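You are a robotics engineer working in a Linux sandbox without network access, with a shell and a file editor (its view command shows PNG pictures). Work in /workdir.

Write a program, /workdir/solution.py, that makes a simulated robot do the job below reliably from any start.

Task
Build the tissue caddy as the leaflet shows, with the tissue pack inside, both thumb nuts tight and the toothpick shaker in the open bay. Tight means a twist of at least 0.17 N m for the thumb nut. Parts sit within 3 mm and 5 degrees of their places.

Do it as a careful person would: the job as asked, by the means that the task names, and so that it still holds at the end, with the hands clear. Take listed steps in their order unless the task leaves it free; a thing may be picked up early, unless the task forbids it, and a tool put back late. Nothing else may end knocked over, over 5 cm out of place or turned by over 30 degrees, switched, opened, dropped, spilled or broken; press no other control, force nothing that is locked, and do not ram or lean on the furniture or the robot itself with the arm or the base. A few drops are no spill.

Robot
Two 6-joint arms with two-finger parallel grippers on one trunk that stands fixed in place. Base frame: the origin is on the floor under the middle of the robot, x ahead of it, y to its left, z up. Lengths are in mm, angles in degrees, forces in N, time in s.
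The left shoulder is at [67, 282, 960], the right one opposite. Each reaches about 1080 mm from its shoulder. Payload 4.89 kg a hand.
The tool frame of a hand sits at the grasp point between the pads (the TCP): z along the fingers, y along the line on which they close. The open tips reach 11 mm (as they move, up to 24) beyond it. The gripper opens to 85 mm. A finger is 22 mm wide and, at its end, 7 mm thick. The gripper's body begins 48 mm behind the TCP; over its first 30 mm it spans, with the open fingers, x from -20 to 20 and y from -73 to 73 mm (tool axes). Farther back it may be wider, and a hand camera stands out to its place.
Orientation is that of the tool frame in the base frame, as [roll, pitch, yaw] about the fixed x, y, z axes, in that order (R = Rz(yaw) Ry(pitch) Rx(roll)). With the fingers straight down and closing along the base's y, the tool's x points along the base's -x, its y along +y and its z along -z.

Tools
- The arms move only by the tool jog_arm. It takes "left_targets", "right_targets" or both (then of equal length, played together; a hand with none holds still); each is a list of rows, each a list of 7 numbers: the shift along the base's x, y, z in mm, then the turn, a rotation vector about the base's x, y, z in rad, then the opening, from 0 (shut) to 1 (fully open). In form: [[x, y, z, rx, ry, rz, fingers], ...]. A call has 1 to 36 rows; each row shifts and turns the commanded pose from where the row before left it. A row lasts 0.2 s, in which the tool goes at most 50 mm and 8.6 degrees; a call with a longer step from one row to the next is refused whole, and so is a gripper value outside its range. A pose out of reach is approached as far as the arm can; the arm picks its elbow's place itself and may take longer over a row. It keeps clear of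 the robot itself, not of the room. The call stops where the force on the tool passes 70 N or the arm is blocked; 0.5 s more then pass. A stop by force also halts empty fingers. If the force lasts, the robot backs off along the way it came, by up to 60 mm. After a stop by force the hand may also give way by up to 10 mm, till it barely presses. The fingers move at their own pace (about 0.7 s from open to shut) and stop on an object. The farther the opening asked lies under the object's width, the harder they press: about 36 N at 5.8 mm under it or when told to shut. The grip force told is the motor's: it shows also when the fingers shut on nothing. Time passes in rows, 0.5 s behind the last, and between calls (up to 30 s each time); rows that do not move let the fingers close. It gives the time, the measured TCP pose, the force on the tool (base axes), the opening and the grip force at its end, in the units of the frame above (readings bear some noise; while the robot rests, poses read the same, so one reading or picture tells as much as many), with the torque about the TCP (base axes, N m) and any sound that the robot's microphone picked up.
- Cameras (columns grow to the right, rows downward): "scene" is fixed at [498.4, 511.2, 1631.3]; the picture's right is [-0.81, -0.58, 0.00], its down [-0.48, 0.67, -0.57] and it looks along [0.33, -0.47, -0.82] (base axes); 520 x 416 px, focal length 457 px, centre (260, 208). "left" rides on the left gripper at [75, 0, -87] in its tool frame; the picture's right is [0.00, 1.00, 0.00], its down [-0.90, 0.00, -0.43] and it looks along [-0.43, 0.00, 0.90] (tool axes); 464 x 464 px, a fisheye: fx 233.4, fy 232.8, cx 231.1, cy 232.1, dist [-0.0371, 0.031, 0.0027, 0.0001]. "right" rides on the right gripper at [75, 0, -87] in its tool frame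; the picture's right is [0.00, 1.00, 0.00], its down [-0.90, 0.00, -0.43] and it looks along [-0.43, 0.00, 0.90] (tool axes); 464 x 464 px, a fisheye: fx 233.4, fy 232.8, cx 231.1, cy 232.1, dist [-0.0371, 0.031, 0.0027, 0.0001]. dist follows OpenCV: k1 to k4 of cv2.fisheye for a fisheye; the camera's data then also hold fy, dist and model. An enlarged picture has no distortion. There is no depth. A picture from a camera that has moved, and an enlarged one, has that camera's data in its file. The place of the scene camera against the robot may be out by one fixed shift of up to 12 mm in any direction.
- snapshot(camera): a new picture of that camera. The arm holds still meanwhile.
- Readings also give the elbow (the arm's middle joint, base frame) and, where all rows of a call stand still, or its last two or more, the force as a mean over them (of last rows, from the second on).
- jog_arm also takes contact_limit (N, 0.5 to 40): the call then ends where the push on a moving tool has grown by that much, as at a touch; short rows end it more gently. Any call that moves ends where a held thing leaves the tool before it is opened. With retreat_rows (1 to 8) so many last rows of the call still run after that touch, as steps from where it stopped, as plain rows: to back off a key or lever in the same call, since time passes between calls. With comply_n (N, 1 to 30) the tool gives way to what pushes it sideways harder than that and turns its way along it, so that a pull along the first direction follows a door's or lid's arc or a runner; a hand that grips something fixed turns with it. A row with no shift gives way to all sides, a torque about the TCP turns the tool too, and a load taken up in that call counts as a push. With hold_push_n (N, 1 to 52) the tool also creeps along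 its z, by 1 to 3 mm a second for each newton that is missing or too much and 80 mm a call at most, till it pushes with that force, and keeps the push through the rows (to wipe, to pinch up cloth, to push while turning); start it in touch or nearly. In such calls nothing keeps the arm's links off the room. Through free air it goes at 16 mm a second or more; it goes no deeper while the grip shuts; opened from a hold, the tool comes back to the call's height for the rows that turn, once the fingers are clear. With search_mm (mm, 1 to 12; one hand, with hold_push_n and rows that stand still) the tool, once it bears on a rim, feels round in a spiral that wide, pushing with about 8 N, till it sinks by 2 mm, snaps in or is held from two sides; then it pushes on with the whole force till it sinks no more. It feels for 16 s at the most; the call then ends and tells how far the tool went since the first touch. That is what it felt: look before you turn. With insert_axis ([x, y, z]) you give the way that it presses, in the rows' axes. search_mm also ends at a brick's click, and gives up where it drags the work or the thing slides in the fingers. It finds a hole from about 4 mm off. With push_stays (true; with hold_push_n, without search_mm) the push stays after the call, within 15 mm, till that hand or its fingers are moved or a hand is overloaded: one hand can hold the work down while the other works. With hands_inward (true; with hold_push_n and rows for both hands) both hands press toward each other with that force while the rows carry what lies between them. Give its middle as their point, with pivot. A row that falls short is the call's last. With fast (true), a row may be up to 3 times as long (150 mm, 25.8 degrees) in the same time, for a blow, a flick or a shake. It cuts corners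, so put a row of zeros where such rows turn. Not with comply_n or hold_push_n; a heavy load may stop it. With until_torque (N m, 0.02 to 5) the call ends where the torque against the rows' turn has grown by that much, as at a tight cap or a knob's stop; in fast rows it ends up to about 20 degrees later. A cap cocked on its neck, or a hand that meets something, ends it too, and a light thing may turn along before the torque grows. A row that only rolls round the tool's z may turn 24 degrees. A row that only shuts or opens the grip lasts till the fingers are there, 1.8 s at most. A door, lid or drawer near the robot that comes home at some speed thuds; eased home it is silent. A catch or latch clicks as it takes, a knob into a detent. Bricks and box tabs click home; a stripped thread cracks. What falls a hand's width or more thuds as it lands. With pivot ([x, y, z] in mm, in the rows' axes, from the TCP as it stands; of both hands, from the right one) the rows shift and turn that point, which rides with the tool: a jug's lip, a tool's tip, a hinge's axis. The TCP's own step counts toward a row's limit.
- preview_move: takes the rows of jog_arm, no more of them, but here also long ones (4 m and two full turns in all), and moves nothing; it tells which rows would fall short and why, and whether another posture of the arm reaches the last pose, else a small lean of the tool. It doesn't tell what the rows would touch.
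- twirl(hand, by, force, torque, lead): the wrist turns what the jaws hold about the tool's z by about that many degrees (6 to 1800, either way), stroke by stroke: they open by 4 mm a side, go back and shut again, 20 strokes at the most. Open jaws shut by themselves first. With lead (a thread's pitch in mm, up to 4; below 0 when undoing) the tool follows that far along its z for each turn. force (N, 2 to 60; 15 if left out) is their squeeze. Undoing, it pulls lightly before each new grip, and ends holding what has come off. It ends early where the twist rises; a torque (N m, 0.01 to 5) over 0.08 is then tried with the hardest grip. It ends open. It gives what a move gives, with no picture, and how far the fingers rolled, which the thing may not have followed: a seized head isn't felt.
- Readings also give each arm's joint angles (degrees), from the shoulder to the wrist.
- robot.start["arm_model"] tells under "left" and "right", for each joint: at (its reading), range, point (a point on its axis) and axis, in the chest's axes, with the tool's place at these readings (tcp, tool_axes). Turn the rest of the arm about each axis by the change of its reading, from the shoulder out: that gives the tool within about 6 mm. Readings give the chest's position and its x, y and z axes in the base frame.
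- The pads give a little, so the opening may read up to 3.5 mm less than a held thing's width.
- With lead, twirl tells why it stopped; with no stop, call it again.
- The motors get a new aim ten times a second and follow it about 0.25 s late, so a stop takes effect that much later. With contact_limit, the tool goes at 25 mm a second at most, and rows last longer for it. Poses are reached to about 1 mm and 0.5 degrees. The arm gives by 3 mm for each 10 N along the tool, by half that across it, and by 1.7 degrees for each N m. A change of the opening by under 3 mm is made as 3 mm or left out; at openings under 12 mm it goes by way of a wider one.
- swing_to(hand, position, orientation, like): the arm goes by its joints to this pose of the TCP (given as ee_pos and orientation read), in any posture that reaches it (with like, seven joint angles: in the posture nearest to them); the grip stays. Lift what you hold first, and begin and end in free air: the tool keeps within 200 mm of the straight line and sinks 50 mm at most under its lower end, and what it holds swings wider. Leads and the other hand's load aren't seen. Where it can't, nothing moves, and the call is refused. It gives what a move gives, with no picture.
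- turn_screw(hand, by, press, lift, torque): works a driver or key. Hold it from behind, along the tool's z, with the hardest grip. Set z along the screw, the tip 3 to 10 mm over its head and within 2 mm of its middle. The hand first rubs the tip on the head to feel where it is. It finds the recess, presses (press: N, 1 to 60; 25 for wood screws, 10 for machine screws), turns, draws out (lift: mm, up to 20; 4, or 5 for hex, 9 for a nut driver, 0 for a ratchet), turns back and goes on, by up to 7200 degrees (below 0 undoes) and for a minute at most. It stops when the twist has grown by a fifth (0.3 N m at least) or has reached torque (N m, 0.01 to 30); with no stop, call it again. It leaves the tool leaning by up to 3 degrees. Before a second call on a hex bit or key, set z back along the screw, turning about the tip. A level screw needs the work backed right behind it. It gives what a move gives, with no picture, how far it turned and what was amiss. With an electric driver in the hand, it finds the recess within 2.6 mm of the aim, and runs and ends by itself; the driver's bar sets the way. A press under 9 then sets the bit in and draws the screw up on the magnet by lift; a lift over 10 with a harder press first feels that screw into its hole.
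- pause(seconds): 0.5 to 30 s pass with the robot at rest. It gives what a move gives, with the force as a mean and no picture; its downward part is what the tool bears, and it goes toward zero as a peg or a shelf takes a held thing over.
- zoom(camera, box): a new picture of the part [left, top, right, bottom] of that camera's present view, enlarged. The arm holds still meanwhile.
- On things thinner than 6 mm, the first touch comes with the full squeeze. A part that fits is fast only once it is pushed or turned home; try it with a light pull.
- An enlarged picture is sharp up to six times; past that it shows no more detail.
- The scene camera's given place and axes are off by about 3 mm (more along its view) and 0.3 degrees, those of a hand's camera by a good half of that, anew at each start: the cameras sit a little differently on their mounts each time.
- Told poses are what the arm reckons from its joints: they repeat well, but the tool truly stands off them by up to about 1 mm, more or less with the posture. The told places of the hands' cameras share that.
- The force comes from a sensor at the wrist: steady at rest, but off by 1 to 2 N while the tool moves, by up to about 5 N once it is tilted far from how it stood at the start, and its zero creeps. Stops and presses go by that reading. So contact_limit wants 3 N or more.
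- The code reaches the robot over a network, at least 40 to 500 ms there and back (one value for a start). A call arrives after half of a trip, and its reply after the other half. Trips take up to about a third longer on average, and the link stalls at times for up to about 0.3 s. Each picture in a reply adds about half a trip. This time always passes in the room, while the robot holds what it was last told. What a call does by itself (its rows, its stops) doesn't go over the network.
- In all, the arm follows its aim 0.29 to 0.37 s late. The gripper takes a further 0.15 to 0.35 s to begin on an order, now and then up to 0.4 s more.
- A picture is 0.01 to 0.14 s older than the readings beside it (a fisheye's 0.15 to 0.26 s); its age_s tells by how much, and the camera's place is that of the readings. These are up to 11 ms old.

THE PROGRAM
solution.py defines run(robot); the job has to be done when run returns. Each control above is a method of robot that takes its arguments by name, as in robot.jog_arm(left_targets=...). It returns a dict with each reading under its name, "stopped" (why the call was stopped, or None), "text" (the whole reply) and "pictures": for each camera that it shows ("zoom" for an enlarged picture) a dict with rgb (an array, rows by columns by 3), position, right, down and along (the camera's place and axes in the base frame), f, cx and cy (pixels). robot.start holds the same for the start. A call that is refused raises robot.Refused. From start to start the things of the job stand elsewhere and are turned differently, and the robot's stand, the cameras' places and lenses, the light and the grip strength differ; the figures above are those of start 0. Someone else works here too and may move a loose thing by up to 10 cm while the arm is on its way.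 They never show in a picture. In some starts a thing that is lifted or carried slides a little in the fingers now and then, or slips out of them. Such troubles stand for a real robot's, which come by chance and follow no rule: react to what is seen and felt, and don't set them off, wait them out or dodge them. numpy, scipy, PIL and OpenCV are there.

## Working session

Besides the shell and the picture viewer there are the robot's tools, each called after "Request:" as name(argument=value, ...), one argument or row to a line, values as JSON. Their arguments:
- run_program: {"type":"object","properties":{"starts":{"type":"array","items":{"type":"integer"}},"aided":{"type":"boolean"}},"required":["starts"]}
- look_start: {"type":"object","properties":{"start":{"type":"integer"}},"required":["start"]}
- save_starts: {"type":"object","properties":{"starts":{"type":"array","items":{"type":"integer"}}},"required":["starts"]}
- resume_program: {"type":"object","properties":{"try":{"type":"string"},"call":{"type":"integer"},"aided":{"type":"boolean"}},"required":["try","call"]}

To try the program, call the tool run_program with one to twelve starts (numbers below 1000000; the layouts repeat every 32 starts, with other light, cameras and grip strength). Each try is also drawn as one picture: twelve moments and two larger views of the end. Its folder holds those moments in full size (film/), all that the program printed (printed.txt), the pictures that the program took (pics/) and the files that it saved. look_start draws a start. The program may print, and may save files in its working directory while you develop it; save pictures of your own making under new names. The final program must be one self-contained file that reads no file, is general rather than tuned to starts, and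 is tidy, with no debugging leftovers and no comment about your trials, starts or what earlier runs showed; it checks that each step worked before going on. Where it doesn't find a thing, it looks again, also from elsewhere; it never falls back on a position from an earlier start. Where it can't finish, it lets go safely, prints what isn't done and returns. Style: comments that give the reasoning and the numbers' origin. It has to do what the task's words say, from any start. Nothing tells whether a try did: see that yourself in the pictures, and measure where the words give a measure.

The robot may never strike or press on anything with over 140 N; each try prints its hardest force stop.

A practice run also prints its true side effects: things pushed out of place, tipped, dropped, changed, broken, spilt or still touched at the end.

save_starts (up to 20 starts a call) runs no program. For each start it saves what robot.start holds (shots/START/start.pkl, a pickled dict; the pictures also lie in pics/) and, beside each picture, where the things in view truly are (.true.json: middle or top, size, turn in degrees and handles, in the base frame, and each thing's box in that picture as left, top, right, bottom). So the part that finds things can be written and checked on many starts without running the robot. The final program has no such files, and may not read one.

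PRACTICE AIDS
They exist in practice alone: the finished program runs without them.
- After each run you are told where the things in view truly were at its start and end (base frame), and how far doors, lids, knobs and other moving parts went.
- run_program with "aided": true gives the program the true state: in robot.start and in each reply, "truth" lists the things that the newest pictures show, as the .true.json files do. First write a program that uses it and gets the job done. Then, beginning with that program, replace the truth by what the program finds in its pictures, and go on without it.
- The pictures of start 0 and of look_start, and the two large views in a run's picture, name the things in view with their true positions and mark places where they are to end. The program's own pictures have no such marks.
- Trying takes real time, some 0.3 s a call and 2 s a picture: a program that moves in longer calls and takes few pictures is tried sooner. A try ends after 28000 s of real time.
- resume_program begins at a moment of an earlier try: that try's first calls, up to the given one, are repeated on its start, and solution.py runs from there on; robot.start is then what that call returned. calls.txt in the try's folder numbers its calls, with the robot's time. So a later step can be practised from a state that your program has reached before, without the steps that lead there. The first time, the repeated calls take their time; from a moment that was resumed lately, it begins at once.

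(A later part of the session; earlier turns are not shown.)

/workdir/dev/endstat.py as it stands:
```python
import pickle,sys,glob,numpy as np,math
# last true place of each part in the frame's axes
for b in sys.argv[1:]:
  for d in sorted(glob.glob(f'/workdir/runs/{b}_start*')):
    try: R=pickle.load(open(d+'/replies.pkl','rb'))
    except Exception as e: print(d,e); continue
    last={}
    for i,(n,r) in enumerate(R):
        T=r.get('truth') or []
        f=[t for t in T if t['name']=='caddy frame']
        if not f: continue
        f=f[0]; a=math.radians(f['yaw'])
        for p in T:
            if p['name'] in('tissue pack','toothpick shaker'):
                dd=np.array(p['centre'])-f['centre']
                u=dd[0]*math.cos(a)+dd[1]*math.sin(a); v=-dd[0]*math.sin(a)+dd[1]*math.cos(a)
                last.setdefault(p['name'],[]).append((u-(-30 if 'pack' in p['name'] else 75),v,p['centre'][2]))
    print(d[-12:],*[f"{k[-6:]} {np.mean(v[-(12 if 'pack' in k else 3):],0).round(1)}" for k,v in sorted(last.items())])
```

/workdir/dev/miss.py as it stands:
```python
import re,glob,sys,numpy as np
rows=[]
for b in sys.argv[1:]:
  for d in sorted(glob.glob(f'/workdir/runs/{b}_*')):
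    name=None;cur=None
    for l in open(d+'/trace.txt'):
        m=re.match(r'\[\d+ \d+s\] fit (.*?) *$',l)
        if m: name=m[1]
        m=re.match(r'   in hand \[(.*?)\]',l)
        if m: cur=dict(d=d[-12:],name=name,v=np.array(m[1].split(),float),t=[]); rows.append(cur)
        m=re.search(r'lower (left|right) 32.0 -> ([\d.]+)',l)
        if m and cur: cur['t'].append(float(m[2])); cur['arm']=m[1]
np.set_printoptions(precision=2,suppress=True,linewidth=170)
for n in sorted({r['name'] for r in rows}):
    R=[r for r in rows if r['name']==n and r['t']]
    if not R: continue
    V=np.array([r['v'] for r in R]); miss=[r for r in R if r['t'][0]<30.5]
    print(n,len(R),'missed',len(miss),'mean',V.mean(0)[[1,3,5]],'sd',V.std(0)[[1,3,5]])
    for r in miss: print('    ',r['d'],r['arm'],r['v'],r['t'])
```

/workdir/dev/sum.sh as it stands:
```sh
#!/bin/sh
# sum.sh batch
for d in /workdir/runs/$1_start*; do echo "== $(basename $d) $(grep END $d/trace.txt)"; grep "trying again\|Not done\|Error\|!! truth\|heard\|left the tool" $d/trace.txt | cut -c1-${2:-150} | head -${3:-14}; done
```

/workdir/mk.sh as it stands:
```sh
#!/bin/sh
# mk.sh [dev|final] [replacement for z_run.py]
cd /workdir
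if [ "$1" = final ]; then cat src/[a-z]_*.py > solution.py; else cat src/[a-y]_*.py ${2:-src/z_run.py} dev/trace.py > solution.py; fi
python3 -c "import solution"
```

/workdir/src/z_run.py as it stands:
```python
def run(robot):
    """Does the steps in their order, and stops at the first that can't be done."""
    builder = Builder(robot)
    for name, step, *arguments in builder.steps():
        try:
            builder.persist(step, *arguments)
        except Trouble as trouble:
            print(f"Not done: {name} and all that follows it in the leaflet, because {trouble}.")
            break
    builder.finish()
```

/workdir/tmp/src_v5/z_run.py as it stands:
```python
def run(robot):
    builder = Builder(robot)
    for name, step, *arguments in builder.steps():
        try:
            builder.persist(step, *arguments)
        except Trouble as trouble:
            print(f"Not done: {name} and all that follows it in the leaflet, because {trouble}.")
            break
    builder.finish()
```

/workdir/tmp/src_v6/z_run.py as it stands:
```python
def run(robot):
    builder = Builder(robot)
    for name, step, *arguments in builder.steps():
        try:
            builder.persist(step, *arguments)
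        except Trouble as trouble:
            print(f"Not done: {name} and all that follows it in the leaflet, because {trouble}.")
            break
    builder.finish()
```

```bash
cd /workdir; for r in 137 161; do grep -B24 "doesn't go home" runs/032_start$r/trace.txt | grep -v "^      best" | cut -c1-170; echo; done; python3 dev/miss.py 032 | tail -12
```

```text
   [100 209s] settled [-0.01  0.03  0.22  0.02 -0.16 -0.02]
  [101 215s] lower left 32.0 -> 32.5 left [798.2, 6.8, 870.8] [180.0, 0.7, 149.8] F [-0.7, -0.8, 0.6] T [0.1, -0.1, -0.01] w 4.8 19.8
    [102 220s] jog_arm >> stopped in row 21 (left hand): TOUCH
  [102 220s] lower left 61.5 -> 54.2 left [798.8, 6.6, 816.6] [180.0, 0.8, 149.8] F [-0.1, -0.3, 1.2] T [0.02, -0.05, -0.01] w 4.8 20.4
  [104 222s] opening 14.0 left [797.9, 7.3, 816.7] [180.0, 0.8, 149.8] F [-0.1, -0.3, 0.5] T [0.03, -0.02, -0.01] w 13.9 0.1
   MISFIT cross panel [ 0.   -0.47 -0.1 ]
[107 224s] fit cross panel 
[107 224s] stand_up cross panel
   grasp cross panel   14.0   left [907.87 173.46 808.7 ] (30.11569134578103, array([-0., -0.,  0.])) goal (828.71,59.27,756.00) yaw -30.26 tilt 0.00
  [112 234s] opening -2.0 left [907.6, 174.9, 809.4] [179.7, 0.2, -149.7] F [0.3, -0.9, 0.8] T [-0.02, -0.03, -0.03] w 4.8 20.0
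      fit walnut273 p[39, 38] 0.97 n329 d [-0.01 -0.37 -0.89  0.03  0.03 -0.01] [ 0.54 -0.3  -0.6  -0.02  0.03 -0.04]
      fit pine92 p[39, 38] 0.77 n133 d [-1.44  0.31 -5.6  -0.    0.02  0.02] 
   in hand [-1.05  0.78 60.94  0.    0.17  0.02] frame (775.83,-31.82,740.00) yaw 59.73 tilt 0.00
   [125 257s] settled [ 0.23 -0.13  0.73 -0.2   0.07  0.05]
    [126 263s] jog_arm >> stopped in row 24 (left hand): TOUCH
  [126 263s] lower left 32.0 -> 24.9 left [827.1, 58.7, 878.3] [179.8, 0.0, 149.6] F [-0.7, -0.5, 1.4] T [0.09, -0.06, -0.01] w 4.8 20.0
   [133 274s] settled [ 0.05  0.09 -0.07 -0.1  -0.03  0.15]
    [134 280s] jog_arm >> stopped in row 26 (left hand): TOUCH
  [134 280s] lower left 32.0 -> 27.0 left [826.8, 59.1, 877.0] [179.9, 0.2, 149.6] F [-0.5, -0.1, -0.2] T [0.01, -0.05, -0.01] w 4.8 20.3
trying again: the cross panel doesn't go home

      fit pine92 p[70, 69] 0.95 n158 d [-0.81  0.16  0.06 -0.    0.06  0.01] 
   in hand [-0.89  0.09 60.25  0.01  0.    0.01] frame (768.36,-9.39,740.00) yaw -109.10 tilt 0.00
   [199 445s] settled [-0.16 -0.08  0.15 -0.19  0.01 -0.09]
  [200 451s] lower left 32.0 -> 32.6 left [801.9, 90.1, 870.5] [179.8, 0.0, 161.0] F [-0.1, -0.2, -0.3] T [0.06, -0.03, 0.0] w 4.8 33.4
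    [201 456s] jog_arm >> stopped in row 21 (left hand): TOUCH
  [201 456s] lower left 61.4 -> 53.6 left [802.0, 90.2, 816.9] [179.8, 0.0, 161.0] F [-0.4, 1.3, 1.2] T [-0.14, -0.1, 0.0] w 4.8 33.6
  [203 458s] opening 14.0 left [801.9, 89.0, 816.8] [179.8, 0.0, 161.0] F [-0.4, 0.9, 0.3] T [-0.12, -0.07, 0.0] w 13.9 0.1
   MISFIT cross panel [ 0.    0.12 -0.03]
[206 461s] fit cross panel 
[206 461s] stand_up cross panel
   grasp cross panel   14.0   left [866.15 186.91 808.7 ] (-24.399203957255793, array([-0.,  0.,  0.])) goal (753.63,-51.92,756.00) yaw -19.10 tilt 0.00
  [211 469s] opening -2.0 left [869.7, 187.5, 809.2] [-179.8, 0.4, 156.2] F [-1.3, 0.9, -0.6] T [-0.12, -0.19, 0.01] w 4.8 33.3
      fit walnut273 p[76, 75] 0.86 n344 d [-0.6   0.3  -0.59 -0.01 -0.05 -0.01] [ 1.22 -0.49 -0.34  0.05  0.11 -0.  ]
      fit pine92 p[76, 75] 0.95 n159 d [-0.54  0.11 -5.57 -0.    0.01 -0.02] 
   in hand [ 0.35  0.13 60.48  0.    0.44 -0.02] frame (767.72,-9.09,740.00) yaw -109.12 tilt 0.00
   [221 491s] settled [ 0.2  -0.17 -0.02 -0.1   0.04 -0.13]
  [222 498s] lower left 32.0 -> 32.0 left [752.1, -51.3, 871.5] [179.8, 0.4, 161.0] F [-1.1, 0.2, -0.3] T [0.07, -0.16, -0.01] w 4.8 33.2
    [223 502s] jog_arm >> stopped in row 18 (left hand): TOUCH
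  [223 502s] lower left 62.0 -> 46.8 left [752.6, -51.3, 824.7] [179.9, 0.4, 161.0] F [-0.5, 1.0, 0.5] T [-0.15, -0.12, 0.0] w 4.8 32.8
trying again: the cross panel doesn't go home

     032_start163 right [ 0.42 32.22 24.4  -0.08 -0.06  0.19] [24.5]
     032_start165 right [ 0.33 31.48 24.54 -0.47  0.19 -0.08] [25.0]
     032_start166 right [-0.32 31.44 24.02 -0.25 -0.15 -0.44] [25.1]
     032_start171 right [ 0.05 31.36 25.04 -0.2  -0.04 -0.25] [24.9]
     032_start172 right [-0.1  32.14 24.33 -0.31 -0.39  0.08] [24.6]
     032_start174 right [-1.21 32.19 23.59 -0.44 -0.08  0.08] [24.8]
     032_start175 right [  1.19 -32.4   23.93   0.11  -0.01  -0.21] [24.4]
long panel 24 missed 1 mean [ 0.09 -0.   -0.04] sd [0.58 0.03 0.07]
     032_start137 left [ 0.03  0.85 71.89  0.01  0.36  0.03] [28.1, 32.5]
shaker 11 missed 0 mean [  0.02  -0.18 -19.13] sd [ 0.52  4.34 40.71]
short panel 24 missed 0 mean [0.03 0.01 0.01] sd [0.58 0.03 0.03]
tissue pack 12 missed 0 mean [-0.42  0.04  0.  ] sd [0.54 0.05 0.  ]
```

```bash
cd /workdir; ./mk.sh dev
```

```text
(no output)
```

Request:
run_program(
  starts=[16,17,18,19,20,21,193,195,199,200,202,205],
  aided=true,
)

```text
start 16: the program ran to its end; ended at 1283 s after 464 calls; force stops 0; side effects: none; picture: runs/033_start16/film.png
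truly, at the start (base frame, mm): caddy frame middle [913.0, -127.0, 787.0], turned -100.0 degrees; cross panel middle [732.0, 17.0, 779.0], turned -13.0 degrees; cross panel middle [752.0, 111.0, 779.0], turned -13.0 degrees; cross panel middle [766.0, 173.0, 779.0], turned -13.0 degrees; long panel middle [773.0, 204.0, 779.0], turned -13.0 degrees; long panel middle [745.0, 79.0, 779.0], turned -13.0 degrees; short panel middle [738.0, 48.0, 779.0], turned -13.0 degrees; short panel middle [759.0, 142.0, 779.0], turned -13.0 degrees; tissue pack middle [750.0, -175.0, 765.0], turned -139.0 degrees; slotted lid middle [859.0, -427.0, 756.0], turned -56.0 degrees; toothpick shaker middle [724.0, -67.0, 783.0], turned 27.0 degrees; thumb nut middle [657.0, -314.0, 747.0], turned -76.0 degrees; thumb nut middle [736.0, -275.0, 747.0], turned -147.0 degrees; panel stand middle [752.0, 111.0, 753.0], turned -103.0 degrees; lid rest middle [859.0, -427.0, 746.0], turned -56.0 degrees
truly, at the end (base frame, mm): caddy frame middle [739.0, -109.0, 787.0], turned -157.0 degrees; cross panel middle [642.0, -150.0, 787.0], turned -67.0 degrees; cross panel middle [697.0, -127.0, 787.0], turned -68.0 degrees; cross panel middle [836.0, -69.0, 787.0], turned -67.0 degrees; long panel middle [782.0, -135.0, 787.0], turned 23.0 degrees; long panel middle [752.0, -61.0, 787.0], turned 23.0 degrees; short panel middle [655.0, -101.0, 787.0], turned 23.0 degrees; short panel middle [685.0, -175.0, 787.0], turned 23.0 degrees; tissue pack middle [766.0, -98.0, 781.0], turned -157.0 degrees; slotted lid middle [766.0, -98.0, 822.0], turned 22.0 degrees; toothpick shaker middle [671.0, -137.0, 799.0], turned 59.0 degrees; thumb nut middle [820.0, -32.0, 833.0], turned 49.0 degrees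; thumb nut middle [712.0, -163.0, 833.0], turned -50.0 degrees; lid rest middle [859.0, -427.0, 746.0], turned -56.0 degrees; panel stand middle [752.0, 110.0, 753.0], turned -103.0 degrees

start 17: the program ran to its end; ended at 1187 s after 388 calls; force stops 0; side effects: none; picture: runs/033_start17/film.png
truly, at the start (base frame, mm): caddy frame middle [760.0, 7.0, 787.0], turned 18.0 degrees; cross panel middle [849.0, 140.0, 779.0], turned -16.0 degrees; cross panel middle [876.0, 232.0, 779.0], turned -16.0 degrees; cross panel middle [894.0, 293.0, 779.0], turned -16.0 degrees; long panel middle [903.0, 324.0, 779.0], turned -16.0 degrees; long panel middle [867.0, 201.0, 779.0], turned -16.0 degrees; short panel middle [858.0, 170.0, 779.0], turned -16.0 degrees; short panel middle [885.0, 263.0, 779.0], turned -16.0 degrees; tissue pack middle [718.0, -194.0, 765.0], turned -84.0 degrees; slotted lid middle [850.0, -269.0, 756.0], turned -104.0 degrees; toothpick shaker middle [663.0, 142.0, 783.0], turned 79.0 degrees; thumb nut middle [759.0, 171.0, 747.0], turned -162.0 degrees; thumb nut middle [1021.0, -245.0, 747.0], turned -7.0 degrees; panel stand middle [876.0, 232.0, 753.0], turned -106.0 degrees; lid rest middle [850.0, -269.0, 746.0], turned -104.0 degrees
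truly, at the end (base frame, mm): caddy frame middle [743.0, -5.0, 787.0], turned 19.0 degrees; cross panel middle [843.0, 28.0, 787.0], turned -71.0 degrees; cross panel middle [644.0, -38.0, 787.0], turned -71.0 degrees; cross panel middle [785.0, 10.0, 787.0], turned -71.0 degrees; long panel middle [728.0, -52.0, 787.0], turned 19.0 degrees; long panel middle [702.0, 24.0, 787.0], turned 19.0 degrees; short panel middle [827.0, -18.0, 787.0], turned 19.0 degrees; short panel middle [801.0, 57.0, 787.0], turned 19.0 degrees; tissue pack middle [713.0, -14.0, 781.0], turned -161.0 degrees; slotted lid middle [715.0, -15.0, 822.0], turned -161.0 degrees; toothpick shaker middle [816.0, 19.0, 799.0], turned 126.0 degrees; thumb nut middle [656.0, -76.0, 833.0], turned -94.0 degrees; thumb nut middle [773.0, 48.0, 833.0], turned 116.0 degrees; lid rest middle [850.0, -269.0, 746.0], turned -104.0 degrees

start 18: the program ran to its end; ended at 942 s after 348 calls; force stops 0; side effects: none; picture: runs/033_start18/film.png
truly, at the start (base frame, mm): caddy frame middle [804.0, -65.0, 787.0], turned -66.0 degrees; cross panel middle [780.0, 121.0, 779.0], turned 2.0 degrees; cross panel middle [776.0, 217.0, 779.0], turned 2.0 degrees; cross panel middle [774.0, 281.0, 779.0], turned 2.0 degrees; long panel middle [773.0, 313.0, 779.0], turned 2.0 degrees; long panel middle [778.0, 185.0, 779.0], turned 2.0 degrees; short panel middle [779.0, 153.0, 779.0], turned 2.0 degrees; short panel middle [775.0, 249.0, 779.0], turned 2.0 degrees; tissue pack middle [755.0, -463.0, 765.0], turned -30.0 degrees; slotted lid middle [934.0, -311.0, 756.0], turned -87.0 degrees; toothpick shaker middle [694.0, -306.0, 783.0], turned 149.0 degrees; thumb nut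 middle [628.0, -131.0, 747.0], turned 7.0 degrees; thumb nut middle [650.0, 19.0, 747.0], turned -113.0 degrees; panel stand middle [776.0, 217.0, 753.0], turned -88.0 degrees; lid rest middle [934.0, -311.0, 746.0], turned -87.0 degrees
truly, at the end (base frame, mm): caddy frame middle [763.0, -49.0, 787.0], turned -130.0 degrees; cross panel middle [831.0, 31.0, 787.0], turned -40.0 degrees; cross panel middle [735.0, -83.0, 787.0], turned -40.0 degrees; cross panel middle [696.0, -129.0, 787.0], turned -40.0 degrees; long panel middle [752.0, -1.0, 787.0], turned 50.0 degrees; long panel middle [812.0, -52.0, 787.0], turned 50.0 degrees; short panel middle [685.0, -80.0, 787.0], turned 50.0 degrees; short panel middle [746.0, -132.0, 787.0], turned 50.0 degrees; tissue pack middle [782.0, -25.0, 781.0], turned 51.0 degrees; slotted lid middle [783.0, -26.0, 822.0], turned 49.0 degrees; toothpick shaker middle [715.0, -106.0, 799.0], turned -141.0 degrees; thumb nut middle [765.0, -109.0, 833.0], turned 107.0 degrees; thumb nut middle [801.0, 57.0, 833.0], turned 10.0 degrees; panel stand middle [776.0, 216.0, 753.0], turned -88.0 degrees

start 19: the program ran to its end; ended at 1223 s after 430 calls; force stops 0; side effects: none; picture: runs/033_start19/film.png
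truly, at the start (base frame, mm): caddy frame middle [859.0, -148.0, 787.0], turned 84.0 degrees; cross panel middle [848.0, 49.0, 779.0], turned 13.0 degrees; cross panel middle [826.0, 142.0, 779.0], turned 13.0 degrees; cross panel middle [811.0, 204.0, 779.0], turned 13.0 degrees; long panel middle [804.0, 236.0, 779.0], turned 13.0 degrees; long panel middle [834.0, 111.0, 779.0], turned 13.0 degrees; short panel middle [841.0, 80.0, 779.0], turned 13.0 degrees; short panel middle [819.0, 173.0, 779.0], turned 13.0 degrees; tissue pack middle [830.0, -408.0, 765.0], turned -72.0 degrees; slotted lid middle [1004.0, -388.0, 756.0], turned -109.0 degrees; toothpick shaker middle [718.0, 36.0, 783.0], turned 174.0 degrees; thumb nut middle [697.0, -315.0, 747.0], turned 102.0 degrees; thumb nut middle [691.0, -140.0, 747.0], turned 81.0 degrees; panel stand middle [826.0, 142.0, 753.0], turned -77.0 degrees
truly, at the end (base frame, mm): caddy frame middle [707.0, -68.0, 787.0], turned 92.0 degrees; cross panel middle [712.0, -173.0, 787.0], turned 3.0 degrees; cross panel middle [705.0, -23.0, 787.0], turned 3.0 degrees; cross panel middle [703.0, 36.0, 787.0], turned 3.0 degrees; long panel middle [748.0, -96.0, 787.0], turned -88.0 degrees; long panel middle [668.0, -100.0, 787.0], turned -88.0 degrees; short panel middle [743.0, 9.0, 787.0], turned -88.0 degrees; short panel middle [664.0, 4.0, 787.0], turned -88.0 degrees; tissue pack middle [708.0, -98.0, 781.0], turned 92.0 degrees; slotted lid middle [708.0, -98.0, 822.0], turned -87.0 degrees; toothpick shaker middle [703.0, 6.0, 799.0], turned 94.0 degrees; thumb nut middle [665.0, -25.0, 833.0], turned -118.0 degrees; thumb nut middle [751.0, -172.0, 833.0], turned 172.0 degrees

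start 20: the program ran to its end; ended at 1165 s after 370 calls; force stops 0; side effects: none; picture: runs/033_start20/film.png
truly, at the start (base frame, mm): caddy frame middle [885.0, -25.0, 787.0], turned -92.0 degrees; cross panel middle [824.0, 191.0, 779.0], turned -15.0 degrees; cross panel middle [849.0, 283.0, 779.0], turned -15.0 degrees; cross panel middle [865.0, 345.0, 779.0], turned -15.0 degrees; long panel middle [874.0, 376.0, 779.0], turned -15.0 degrees; long panel middle [840.0, 252.0, 779.0], turned -15.0 degrees; short panel middle [832.0, 222.0, 779.0], turned -15.0 degrees; short panel middle [857.0, 314.0, 779.0], turned -15.0 degrees; tissue pack middle [687.0, -195.0, 765.0], turned -59.0 degrees; slotted lid middle [872.0, -320.0, 756.0], turned -67.0 degrees; toothpick shaker middle [695.0, 49.0, 783.0], turned 81.0 degrees; thumb nut middle [725.0, 109.0, 747.0], turned -54.0 degrees; thumb nut middle [722.0, -53.0, 747.0], turned 7.0 degrees
truly, at the end (base frame, mm): caddy frame middle [768.0, -28.0, 787.0], turned -123.0 degrees; cross panel middle [744.0, -66.0, 787.0], turned -33.0 degrees; cross panel middle [826.0, 60.0, 787.0], turned -33.0 degrees; cross panel middle [711.0, -117.0, 787.0], turned -33.0 degrees; long panel middle [817.0, -25.0, 787.0], turned 57.0 degrees; long panel middle [751.0, 18.0, 787.0], turned 57.0 degrees; short panel middle [694.0, -70.0, 787.0], turned 57.0 degrees; short panel middle [761.0, -113.0, 787.0], turned 57.0 degrees; tissue pack middle [784.0, -4.0, 781.0], turned 57.0 degrees; slotted lid middle [784.0, -3.0, 822.0], turned 57.0 degrees; toothpick shaker middle [728.0, -90.0, 799.0], turned 141.0 degrees; thumb nut middle [791.0, 82.0, 833.0], turned 124.0 degrees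; thumb nut middle [777.0, -88.0, 833.0], turned 116.0 degrees; panel stand middle [849.0, 284.0, 753.0], turned -105.0 degrees; lid rest middle [872.0, -320.0, 746.0], turned -67.0 degrees

start 21: the program ran to its end; ended at 1106 s after 397 calls; force stops 0; side effects: none; picture: runs/033_start21/film.png
truly, at the start (base frame, mm): caddy frame middle [910.0, -88.0, 787.0], turned -149.0 degrees; cross panel middle [882.0, 97.0, 779.0], turned 33.0 degrees; cross panel middle [830.0, 178.0, 779.0], turned 33.0 degrees; cross panel middle [796.0, 232.0, 779.0], turned 33.0 degrees; long panel middle [778.0, 259.0, 779.0], turned 33.0 degrees; long panel middle [847.0, 151.0, 779.0], turned 33.0 degrees; short panel middle [865.0, 124.0, 779.0], turned 33.0 degrees; short panel middle [813.0, 205.0, 779.0], turned 33.0 degrees; tissue pack middle [776.0, -393.0, 765.0], turned -83.0 degrees; slotted lid middle [942.0, -331.0, 756.0], turned -90.0 degrees; toothpick shaker middle [845.0, -281.0, 783.0], turned 92.0 degrees; thumb nut middle [738.0, -106.0, 747.0], turned -4.0 degrees; thumb nut middle [828.0, -488.0, 747.0], turned 174.0 degrees; panel stand middle [830.0, 178.0, 753.0], turned -57.0 degrees
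truly, at the end (base frame, mm): caddy frame middle [752.0, 18.0, 787.0], turned 115.0 degrees; cross panel middle [733.0, 59.0, 787.0], turned 25.0 degrees; cross panel middle [797.0, -77.0, 787.0], turned 26.0 degrees; cross panel middle [707.0, 113.0, 787.0], turned 25.0 degrees; long panel middle [801.0, 8.0, 787.0], turned -65.0 degrees; long panel middle [729.0, -26.0, 787.0], turned -65.0 degrees; short panel middle [756.0, 103.0, 787.0], turned -65.0 degrees; short panel middle [684.0, 68.0, 787.0], turned -65.0 degrees; tissue pack middle [764.0, -8.0, 781.0], turned -65.0 degrees; slotted lid middle [765.0, -9.0, 822.0], turned -65.0 degrees; toothpick shaker middle [720.0, 86.0, 799.0], turned -179.0 degrees; thumb nut middle [834.0, -59.0, 833.0], turned 104.0 degrees; thumb nut middle [697.0, 42.0, 833.0], turned 142.0 degrees

start 193: the program ran to its end; ended at 1320 s after 430 calls; force stops 0; side effects: none; picture: runs/033_start193/film.png
truly, at the start (base frame, mm): caddy frame middle [879.0, -27.0, 787.0], turned -86.0 degrees; cross panel middle [870.0, 188.0, 779.0], turned -24.0 degrees; cross panel middle [910.0, 275.0, 779.0], turned -24.0 degrees; cross panel middle [936.0, 334.0, 779.0], turned -24.0 degrees; long panel middle [949.0, 363.0, 779.0], turned -24.0 degrees; long panel middle [897.0, 246.0, 779.0], turned -24.0 degrees; short panel middle [884.0, 217.0, 779.0], turned -24.0 degrees; short panel middle [923.0, 304.0, 779.0], turned -24.0 degrees; tissue pack middle [787.0, -245.0, 765.0], turned -93.0 degrees; slotted lid middle [933.0, -325.0, 756.0], turned -58.0 degrees; toothpick shaker middle [751.0, -19.0, 783.0], turned 64.0 degrees; thumb nut middle [689.0, 91.0, 747.0], turned -146.0 degrees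; thumb nut middle [985.0, 17.0, 747.0], turned 96.0 degrees; panel stand middle [910.0, 275.0, 753.0], turned -114.0 degrees
truly, at the end (base frame, mm): caddy frame middle [771.0, -9.0, 787.0], turned -109.0 degrees; cross panel middle [757.0, -51.0, 787.0], turned -19.0 degrees; cross panel middle [806.0, 90.0, 787.0], turned -19.0 degrees; cross panel middle [737.0, -108.0, 787.0], turned -19.0 degrees; long panel middle [743.0, 32.0, 787.0], turned -109.0 degrees; long panel middle [819.0, 7.0, 787.0], turned -109.0 degrees; short panel middle [709.0, -67.0, 787.0], turned -109.0 degrees; short panel middle [785.0, -92.0, 787.0], turned -109.0 degrees; tissue pack middle [781.0, 20.0, 781.0], turned -109.0 degrees; slotted lid middle [781.0, 20.0, 822.0], turned 71.0 degrees; toothpick shaker middle [747.0, -80.0, 799.0], turned 144.0 degrees; thumb nut middle [767.0, 104.0, 833.0], turned -29.0 degrees; thumb nut middle [795.0, -64.0, 833.0], turned 120.0 degrees

start 195: the program ran to its end; ended at 1102 s after 408 calls; force stops 0; side effects: none; picture: runs/033_start195/film.png
truly, at the start (base frame, mm): caddy frame middle [861.0, -48.0, 787.0], turned -90.0 degrees; cross panel middle [889.0, 132.0, 779.0], turned -16.0 degrees; cross panel middle [914.0, 225.0, 779.0], turned -16.0 degrees; cross panel middle [932.0, 286.0, 779.0], turned -16.0 degrees; long panel middle [940.0, 317.0, 779.0], turned -16.0 degrees; long panel middle [906.0, 194.0, 779.0], turned -16.0 degrees; short panel middle [897.0, 163.0, 779.0], turned -16.0 degrees; short panel middle [923.0, 256.0, 779.0], turned -16.0 degrees; tissue pack middle [734.0, -257.0, 765.0], turned -127.0 degrees; slotted lid middle [895.0, -273.0, 756.0], turned -88.0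 degrees; toothpick shaker middle [698.0, 126.0, 783.0], turned 93.0 degrees; thumb nut middle [742.0, -52.0, 747.0], turned 128.0 degrees; thumb nut middle [750.0, -156.0, 747.0], turned 8.0 degrees; lid rest middle [895.0, -273.0, 746.0], turned -88.0 degrees; panel stand middle [914.0, 225.0, 753.0], turned -106.0 degrees
truly, at the end (base frame, mm): caddy frame middle [740.0, 54.0, 787.0], turned -27.0 degrees; cross panel middle [780.0, 33.0, 787.0], turned 63.0 degrees; cross panel middle [647.0, 101.0, 787.0], turned 63.0 degrees; cross panel middle [834.0, 6.0, 787.0], turned 63.0 degrees; long panel middle [696.0, 31.0, 787.0], turned -27.0 degrees; long panel middle [732.0, 103.0, 787.0], turned -27.0 degrees; short panel middle [789.0, -16.0, 787.0], turned -27.0 degrees; short panel middle [826.0, 56.0, 787.0], turned -27.0 degrees; tissue pack middle [713.0, 68.0, 781.0], turned 154.0 degrees; slotted lid middle [714.0, 67.0, 822.0], turned -26.0 degrees; toothpick shaker middle [809.0, 20.0, 799.0], turned 76.0 degrees; thumb nut middle [799.0, 70.0, 833.0], turned -148.0 degrees; thumb nut middle [629.0, 66.0, 833.0], turned 116.0 degrees

start 199: the program ran to its end; ended at 1120 s after 390 calls; force stops 0; side effects: none; picture: runs/033_start199/film.png
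truly, at the start (base frame, mm): caddy frame middle [895.0, -79.0, 787.0], turned 104.0 degrees; cross panel middle [768.0, 145.0, 779.0], turned 0.0 degrees; cross panel middle [767.0, 241.0, 779.0], turned 0.0 degrees; cross panel middle [767.0, 305.0, 779.0], turned 0.0 degrees; long panel middle [767.0, 337.0, 779.0], turned 0.0 degrees; long panel middle [768.0, 209.0, 779.0], turned 0.0 degrees; short panel middle [768.0, 177.0, 779.0], turned 0.0 degrees; short panel middle [767.0, 273.0, 779.0], turned 0.0 degrees; tissue pack middle [762.0, -304.0, 765.0], turned 74.0 degrees; slotted lid middle [913.0, -355.0, 756.0], turned -107.0 degrees; toothpick shaker middle [723.0, -81.0, 783.0], turned 10.0 degrees; thumb nut middle [872.0, 132.0, 747.0], turned 151.0 degrees; thumb nut middle [667.0, -47.0, 747.0], turned -78.0 degrees; panel stand middle [767.0, 241.0, 753.0], turned -90.0 degrees; lid rest middle [913.0, -355.0, 746.0], turned -107.0 degrees
truly, at the end (base frame, mm): caddy frame middle [764.0, -20.0, 787.0], turned 88.0 degrees; cross panel middle [767.0, 24.0, 787.0], turned -2.0 degrees; cross panel middle [769.0, 84.0, 787.0], turned -2.0 degrees; cross panel middle [761.0, -125.0, 787.0], turned -2.0 degrees; long panel middle [803.0, -51.0, 787.0], turned -92.0 degrees; long panel middle [723.0, -49.0, 787.0], turned -92.0 degrees; short panel middle [808.0, 53.0, 787.0], turned -92.0 degrees; short panel middle [728.0, 55.0, 787.0], turned -92.0 degrees; tissue pack middle [762.0, -51.0, 781.0], turned 88.0 degrees; slotted lid middle [763.0, -50.0, 822.0], turned -92.0 degrees; toothpick shaker middle [768.0, 56.0, 799.0], turned 76.0 degrees; thumb nut middle [726.0, 26.0, 833.0], turned -115.0 degrees; thumb nut middle [800.0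, -127.0, 833.0], turned -89.0 degrees; panel stand middle [767.0, 241.0, 753.0], turned -90.0 degrees

start 200: the program ran to its end; ended at 1078 s after 382 calls; force stops 0; side effects: none; picture: runs/033_start200/film.png
truly, at the start (base frame, mm): caddy frame middle [978.0, -121.0, 787.0], turned -98.0 degrees; cross panel middle [736.0, 73.0, 779.0], turned -10.0 degrees; cross panel middle [751.0, 168.0, 779.0], turned -10.0 degrees; cross panel middle [762.0, 231.0, 779.0], turned -10.0 degrees; long panel middle [767.0, 263.0, 779.0], turned -10.0 degrees; long panel middle [746.0, 137.0, 779.0], turned -10.0 degrees; short panel middle [741.0, 105.0, 779.0], turned -10.0 degrees; short panel middle [757.0, 200.0, 779.0], turned -10.0 degrees; tissue pack middle [816.0, -324.0, 765.0], turned -71.0 degrees; slotted lid middle [951.0, -363.0, 756.0], turned -102.0 degrees; toothpick shaker middle [791.0, -63.0, 783.0], turned 62.0 degrees; thumb nut middle [856.0, 100.0, 747.0], turned -171.0 degrees; thumb nut middle [755.0, -426.0, 747.0], turned -66.0 degrees; panel stand middle [751.0, 168.0, 753.0], turned -100.0 degrees
truly, at the end (base frame, mm): caddy frame middle [713.0, -84.0, 787.0], turned -90.0 degrees; cross panel middle [714.0, -129.0, 787.0], turned 0.0 degrees; cross panel middle [714.0, 21.0, 787.0], turned 0.0 degrees; cross panel middle [713.0, -189.0, 787.0], turned 0.0 degrees; long panel middle [673.0, -53.0, 787.0], turned -90.0 degrees; long panel middle [753.0, -54.0, 787.0], turned -90.0 degrees; short panel middle [673.0, -159.0, 787.0], turned -90.0 degrees; short panel middle [753.0, -158.0, 787.0], turned -90.0 degrees; tissue pack middle [714.0, -53.0, 781.0], turned 90.0 degrees; slotted lid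 middle [713.0, -53.0, 822.0], turned -90.0 degrees; toothpick shaker middle [714.0, -158.0, 799.0], turned 130.0 degrees; thumb nut middle [753.0, -129.0, 833.0], turned -80.0 degrees; thumb nut middle [673.0, 21.0, 833.0], turned 69.0 degrees; panel stand middle [751.0, 167.0, 753.0], turned -100.0 degrees

start 202: the program ran to its end; ended at 1020 s after 359 calls; force stops 0; side effects: none; picture: runs/033_start202/film.png
truly, at the start (base frame, mm): caddy frame middle [915.0, -84.0, 787.0], turned 93.0 degrees; cross panel middle [889.0, 128.0, 779.0], turned -13.0 degrees; cross panel middle [911.0, 221.0, 779.0], turned -13.0 degrees; cross panel middle [925.0, 284.0, 779.0], turned -13.0 degrees; long panel middle [932.0, 315.0, 779.0], turned -13.0 degrees; long panel middle [904.0, 190.0, 779.0], turned -13.0 degrees; short panel middle [896.0, 159.0, 779.0], turned -13.0 degrees; short panel middle [918.0, 253.0, 779.0], turned -13.0 degrees; tissue pack middle [660.0, -306.0, 765.0], turned -74.0 degrees; slotted lid middle [920.0, -365.0, 756.0], turned -83.0 degrees; toothpick shaker middle [764.0, -126.0, 783.0], turned -97.0 degrees; thumb nut middle [664.0, 222.0, 747.0], turned 1.0 degrees; thumb nut middle [641.0, -156.0, 747.0], turned -104.0 degrees; lid rest middle [920.0, -365.0, 746.0], turned -83.0 degrees; black tray middle [215.0, 830.0, 755.0], turned 0.0 degrees
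truly, at the end (base frame, mm): caddy frame middle [762.0, 66.0, 787.0], turned 108.0 degrees; cross panel middle [730.0, 166.0, 787.0], turned 18.0 degrees; cross panel middle [749.0, 109.0, 787.0], turned 19.0 degrees; cross panel middle [796.0, -33.0, 787.0], turned 18.0 degrees; long panel middle [810.0, 51.0, 787.0], turned -72.0 degrees; long panel middle [734.0, 25.0, 787.0], turned -72.0 degrees; short panel middle [777.0, 149.0, 787.0], turned -72.0 degrees; short panel middle [701.0, 124.0, 787.0], turned -72.0 degrees; tissue pack middle [772.0, 36.0, 781.0], turned 109.0 degrees; slotted lid middle [772.0, 37.0, 822.0], turned 109.0 degrees; toothpick shaker middle [739.0, 137.0, 799.0], turned 23.0 degrees; thumb nut middle [833.0, -21.0, 833.0], turned 88.0 degrees; thumb nut middle [710.0, 96.0, 833.0], turned 11.0 degrees

start 205: the program ran to its end; ended at 1137 s after 366 calls; force stops 0; side effects: none; picture: runs/033_start205/film.png
truly, at the start (base frame, mm): caddy frame middle [794.0, -21.0, 787.0], turned 169.0 degrees; cross panel middle [869.0, 139.0, 779.0], turned 31.0 degrees; cross panel middle [820.0, 222.0, 779.0], turned 31.0 degrees; cross panel middle [787.0, 277.0, 779.0], turned 31.0 degrees; long panel middle [771.0, 304.0, 779.0], turned 31.0 degrees; long panel middle [836.0, 194.0, 779.0], turned 31.0 degrees; short panel middle [853.0, 167.0, 779.0], turned 31.0 degrees; short panel middle [804.0, 249.0, 779.0], turned 31.0 degrees; tissue pack middle [775.0, -208.0, 765.0], turned 88.0 degrees; slotted lid middle [948.0, -342.0, 756.0], turned -74.0 degrees; toothpick shaker middle [984.0, 41.0, 783.0], turned -151.0 degrees; thumb nut middle [924.0, -154.0, 747.0], turned 160.0 degrees; thumb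 nut middle [669.0, -287.0, 747.0], turned 169.0 degrees; black tray middle [215.0, 830.0, 755.0], turned 0.0 degrees; lid rest middle [948.0, -342.0, 746.0], turned -74.0 degrees
truly, at the end (base frame, mm): caddy frame middle [745.0, -34.0, 787.0], turned -154.0 degrees; cross panel middle [705.0, -55.0, 787.0], turned -64.0 degrees; cross panel middle [651.0, -81.0, 787.0], turned -64.0 degrees; long panel middle [754.0, 15.0, 787.0], turned 26.0 degrees; long panel middle [789.0, -57.0, 787.0], turned 26.0 degrees; short panel middle [660.0, -32.0, 787.0], turned 26.0 degrees; short panel middle [696.0, -103.0, 787.0], turned 26.0 degrees; tissue pack middle [772.0, -21.0, 781.0], turned 26.0 degrees; slotted lid middle [772.0, -21.0, 822.0], turned 26.0 degrees; toothpick shaker middle [679.0, -67.0, 799.0], turned -78.0 degrees; thumb nut middle [722.0, -90.0, 833.0], turned -113.0 degrees; thumb nut middle [821.0, 48.0, 833.0], turned -81.0 degrees; panel stand middle [820.0, 221.0, 753.0], turned -59.0 degrees
```

```bash
cd /workdir; cp -r src tmp/src_v7; sed -i 's/^import pickle,sys,glob,numpy as np,math/&\nnp.set_printoptions(suppress=True)/' dev/endstat.py; dev/sum.sh 033 170 10; python3 dev/endstat.py 033; grep -h "twirl >>.*stopped" runs/033*/trace.txt | sed 's/.*stopped: //' | sort | uniq -c
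```

```text
== 033_start16 END [464 1283s] 112 pictures, cpu 35
    [36 77s] jog_arm >> stopped in row 5 (right hand): the held thing left the tool; the commanded pose is now the measured one
trying again: the right arm was stopped: stopped in row 5 (right hand): the held thing left the tool; the commanded pose is now the measured one
      !! truth tissue pack [ 760. -179.  765.] yaw -122.0 tilt 0 off [   9.62   -4.15 -124.7 ] 17
trying again: the cross panel doesn't go home
      !! truth cross panel [704. 421. 945.] yaw 0.0 tilt 0 off [ 0.62  1.25 -5.53] -0
      !! truth cross panel [ 640. -150.  882.] yaw -68.0 tilt 0 off [ 1.06  0.49 -5.14] -0
== 033_start17 END [388 1187s] 104 pictures, cpu 36
      !! truth tissue pack [714. -16. 863.] yaw -163.0 tilt 1 off [ -1.19  -1.3  -19.4 ] -1
    [186 424s] jog_arm >> stopped in row 7 (left hand): the held thing left the tool; the commanded pose is now the measured one
trying again: the left arm was stopped: stopped in row 7 (left hand): the held thing left the tool; the commanded pose is now the measured one
      !! truth long panel [866. 201. 779.] yaw -16.0 tilt 0 off [  21.65   26.91 -120.57] -4
      !! truth short panel [801.  56. 868.] yaw 17.0 tilt 1 off [ -1.89   0.65 -20.32] -0
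== 033_start18 END [348 942s] 91 pictures, cpu 28
      !! truth shaker [ 694. -306.  783.] yaw 149.0 tilt 0 off [ 1.89 -6.21 -0.  ] 0
== 033_start19 END [430 1223s] 114 pictures, cpu 50
      !! truth thumb nut [ 738. -270.  747.] yaw 83.0 tilt 0 off [42.62 44.14 -0.5 ] 0
trying again: the thumb nut isn't where it was
== 033_start193 END [430 1319s] 111 pictures, cpu 41
      !! truth thumb nut [985.  17. 747.] yaw 96.0 tilt 0 off [-5.67  0.37 -0.5 ] 0
trying again: the cross panel doesn't go home
      !! truth cross panel [753. 420. 941.] yaw 0.0 tilt 0 off [-0.4   0.63 -5.29] -0
      !! truth cross panel [805.  92. 882.] yaw -19.0 tilt 0 off [ 0.08  0.39 -5.69] 0
== 033_start195 END [408 1102s] 108 pictures, cpu 34
    [204 425s] jog_arm >> stopped in row 6 (left hand): the held thing left the tool; the commanded pose is now the measured one
trying again: the left arm was stopped: stopped in row 6 (left hand): the held thing left the tool; the commanded pose is now the measured one
      !! truth long panel [905. 194. 779.] yaw -16.0 tilt 0 off [   5.37    2.25 -119.53] -1
trying again: the short panel isn't seen in its place
      !! truth short panel [825.  60. 866.] yaw -25.0 tilt 1 off [ -1.32  -0.78 -22.07] 0
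== 033_start199 END [390 1120s] 98 pictures, cpu 32
== 033_start20 END [370 1164s] 98 pictures, cpu 39
== 033_start200 END [382 1078s] 98 pictures, cpu 31
== 033_start202 END [359 1020s] 91 pictures, cpu 29
== 033_start205 END [366 1137s] 93 pictures, cpu 25
== 033_start21 END [397 1106s] 98 pictures, cpu 32
/033_start16 e pack [  0.8   0.4 781. ] shaker [ -1.5  -0.8 799. ]
/033_start17 e pack [ -1.3   1.3 781. ] shaker [  1.8  -1.1 799. ]
/033_start18 e pack [ -0.6  -0.9 781. ] shaker [ -0.5  -0.1 799. ]
/033_start19 e pack [ -0.   0. 781.] shaker [ -0.9   1.4 799. ]
033_start193 e pack [ -0.7   0.  781. ] shaker [ -0.1   0.4 799. ]
033_start195 e pack [ -0.4   0.2 781. ] shaker [  1.9   1.  799. ]
033_start199 e pack [ -1.1   0.9 781. ] shaker [  1.1  -1.3 799. ]
/033_start20 e pack [  1.2   0.3 781. ] shaker [ -1.2   0.2 799. ]
033_start200 e pack [ -1.   1. 781.] shaker [ -1.   1. 799.]
033_start202 e pack [ -1.6  -0.2 781. ] shaker [ -0.4  -0.1 799. ]
033_start205 e pack [  0.    0.2 781. ] shaker [ -1.2   0.7 799. ]
/033_start21 e pack [  1.4   0.1 781. ] shaker [  0.2   0.3 799. ]
     24 the twist at the wrist rose to the torque asked for
```

```bash
cd /workdir; grep -B5 -A16 "truth short panel \[825" runs/033_start195/trace.txt | cut -c1-190; echo; grep -A8 "truth tissue pack \[714" runs/033_start17/trace.txt | cut -c1-190; grep -A8 "truth short panel \[801" runs/033_start17/trace.txt | cut -c1-190; grep -h -B1 "isn't seen in its place" runs/03[1-3]*/trace.txt | cut -c1-100
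```

```text
[276 564s] stand_up short panel
   grasp short panel   14.0   left [922.18 256.81 808.7 ] (-15.24130622785727, array([-0., -0.,  0.])) goal (826.99,60.69,756.00) yaw -25.17 tilt 0.00
      best pine78 p[83] 0.97 n70 d [ 0.7   0.66  0.11 -0.12  0.03  0.24]
  [282 577s] opening -2.0 left [923.3, 257.4, 809.2] [180.0, 0.1, 165.3] F [0.1, -1.5, 0.5] T [-0.07, 0.04, -0.05] w 4.8 39.9
      best pine78 p[84] 0.78 n50 d [ 0.46 -0.12  0.01  0.   -0.    0.66]
      !! truth short panel [825.  60. 866.] yaw -25.0 tilt 1 off [ -1.32  -0.78 -22.07] 0
      best pine78 p[86, 85] 0.93 n122 d [ 0.86  0.05 23.05  0.    0.21  0.  ]
      fit walnut273 p[86, 85] 0.81 n165 d [-0.15  0.18 -0.33  0.01  0.05 -0.31] [-0.47  0.53  1.93 -0.02  0.06 -0.1 ]
      fit pine78 p[86, 85] 0.92 n124 d [ 0.88  0.01 10.21  0.   -0.15 -0.01] 
   in hand [ 0.75  0.12 82.88 -0.01 -0.1  -0.01] frame (741.99,56.56,740.00) yaw -25.48 tilt 0.00
   [299 605s] settled [-0.15 -0.08 -0.02 -0.01 -0.2   0.21]
  [300 611s] lower left 32.0 -> 33.3 left [827.1, 60.1, 892.6] [180.0, 0.1, 154.3] F [0.4, 0.1, 0.5] T [-0.01, 0.04, 0.0] w 4.8 40.3
    [301 616s] jog_arm >> stopped in row 21 (left hand): TOUCH
  [301 616s] lower left 60.7 -> 53.7 left [827.8, 60.2, 838.9] [180.0, 0.2, 154.3] F [0.7, 1.2, 1.1] T [-0.07, -0.05, -0.03] w 4.8 40.2
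      best walnut273 p[87] 0.94 n84 d [ 0.27 -0.04  0.   -0.    0.    0.05]
  [303 618s] opening 14.0 left [827.8, 60.2, 838.8] [180.0, 0.1, 154.3] F [0.1, 0.1, 0.1] T [-0.04, -0.02, -0.01] w 14.1 0.0
      best pine78 p[88] 0.89 n32 d [ 0.33  0.71  0.   -0.   -0.    0.44]
   MISFIT short panel [-0.01  0.79  0.44]
[306 621s] fit lid 
[306 621s] stand_up lid
   grasp lid   46.0   right [ 863.9  -273.65  776.05] (-87.91048181170696, array([ 0., -0.,  0.])) goal (714.91,69.47,818.00) yaw 154.52 tilt 0.00
      best walnut194 p[89] 0.88 n212 d [-1.93 -0.13 -0.42 -0.04  0.02 -0.12]

      !! truth tissue pack [714. -16. 863.] yaw -163.0 tilt 1 off [ -1.19  -1.3  -19.4 ] -1
      best blue131 p[45, 44] 0.63 n104 d [ 1.31  0.05 19.38  0.    0.55  0.  ]
      fit walnut273 p[45, 44] 0.92 n230 d [-1.13  2.93 -0.72  0.11 -0.06  0.18] [ 0.87 -1.96 -2.67 -0.07 -0.05 -0.22]
      fit blue131 p[45, 44] 0.78 n133 d [ 1.27  0.18 14.2  -0.    0.48  0.  ] 
   in hand [ 1.19  0.68 60.43  0.08  0.57  0.  ] frame (741.73,-3.34,740.00) yaw 17.75 tilt 0.00
   [143 325s] settled [ 0.26 -0.29  0.13 -0.12  0.37  0.26]
  [144 332s] lower right 32.0 -> 32.4 right [714.1, -13.3, 870.9] [179.8, 0.1, -162.5] F [0.4, -0.3, -0.3] T [0.04, 0.07, 0.02] w 56.1 28.5
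    [145 337s] jog_arm >> stopped in row 21 (right hand): TOUCH
  [145 337s] lower right 61.6 -> 54.5 right [713.9, -12.8, 816.4] [-179.9, 0.0, -162.5] F [0.3, 0.5, 1.3] T [-0.09, 0.08, 0.0] w 56.1 28.3
      !! truth short panel [801.  56. 868.] yaw 17.0 tilt 1 off [ -1.89   0.65 -20.32] -0
      best pine78 p[75, 74] 0.88 n122 d [ 2.4   0.32 17.73 -0.   -0.41  0.  ]
      fit walnut273 p[75, 74] 0.84 n172 d [-0.18 -0.2  -0.03 -0.04 -0.03 -0.07] [-1.09 -0.93 -2.28  0.   -0.06  0.03]
      fit pine78 p[75, 74] 0.88 n122 d [ 0.82  0.31  7.52 -0.    0.02  0.  ] 
   in hand [ 1.63 -0.12 79.91 -0.05  0.23  0.  ] frame (743.40,-5.75,740.00) yaw 17.52 tilt 0.00
   [264 602s] settled [ 0.23 -0.17  0.81 -0.05  0.13  0.02]
  [265 608s] lower left 32.0 -> 32.0 left [804.1, 55.2, 890.1] [-180.0, 0.2, -162.5] F [-0.5, 0.1, 0.5] T [0.01, -0.08, 0.01] w 4.7 33.4
    [266 613s] jog_arm >> stopped in row 20 (left hand): TOUCH
  [266 613s] lower left 62.0 -> 53.7 left [804.2, 55.1, 836.4] [-180.0, 0.2, -162.5] F [-0.6, 1.2, 0.9] T [-0.07, -0.09, 0.01] w 4.7 33.1
      best blue131 p[49] 0.31 n31 d [-2.16 -0.88 -0.01  0.    0.    0.89]
trying again: the tissue pack isn't seen in its place
--
      best pine78 p[69] 0.44 n16 d [ 0.04 -0.03  0.   -0.    0.    0.01]
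trying again: the short panel isn't seen in its place
--
      best blue131 p[64] 0.36 n36 d [ 0.23  0.57 -0.01  0.    0.    0.04]
trying again: the tissue pack isn't seen in its place
--
      best pine78 p[78] 0.37 n10 d [ 0.12  0.25  0.   -0.    0.   -1.62]
trying again: the short panel isn't seen in its place
```

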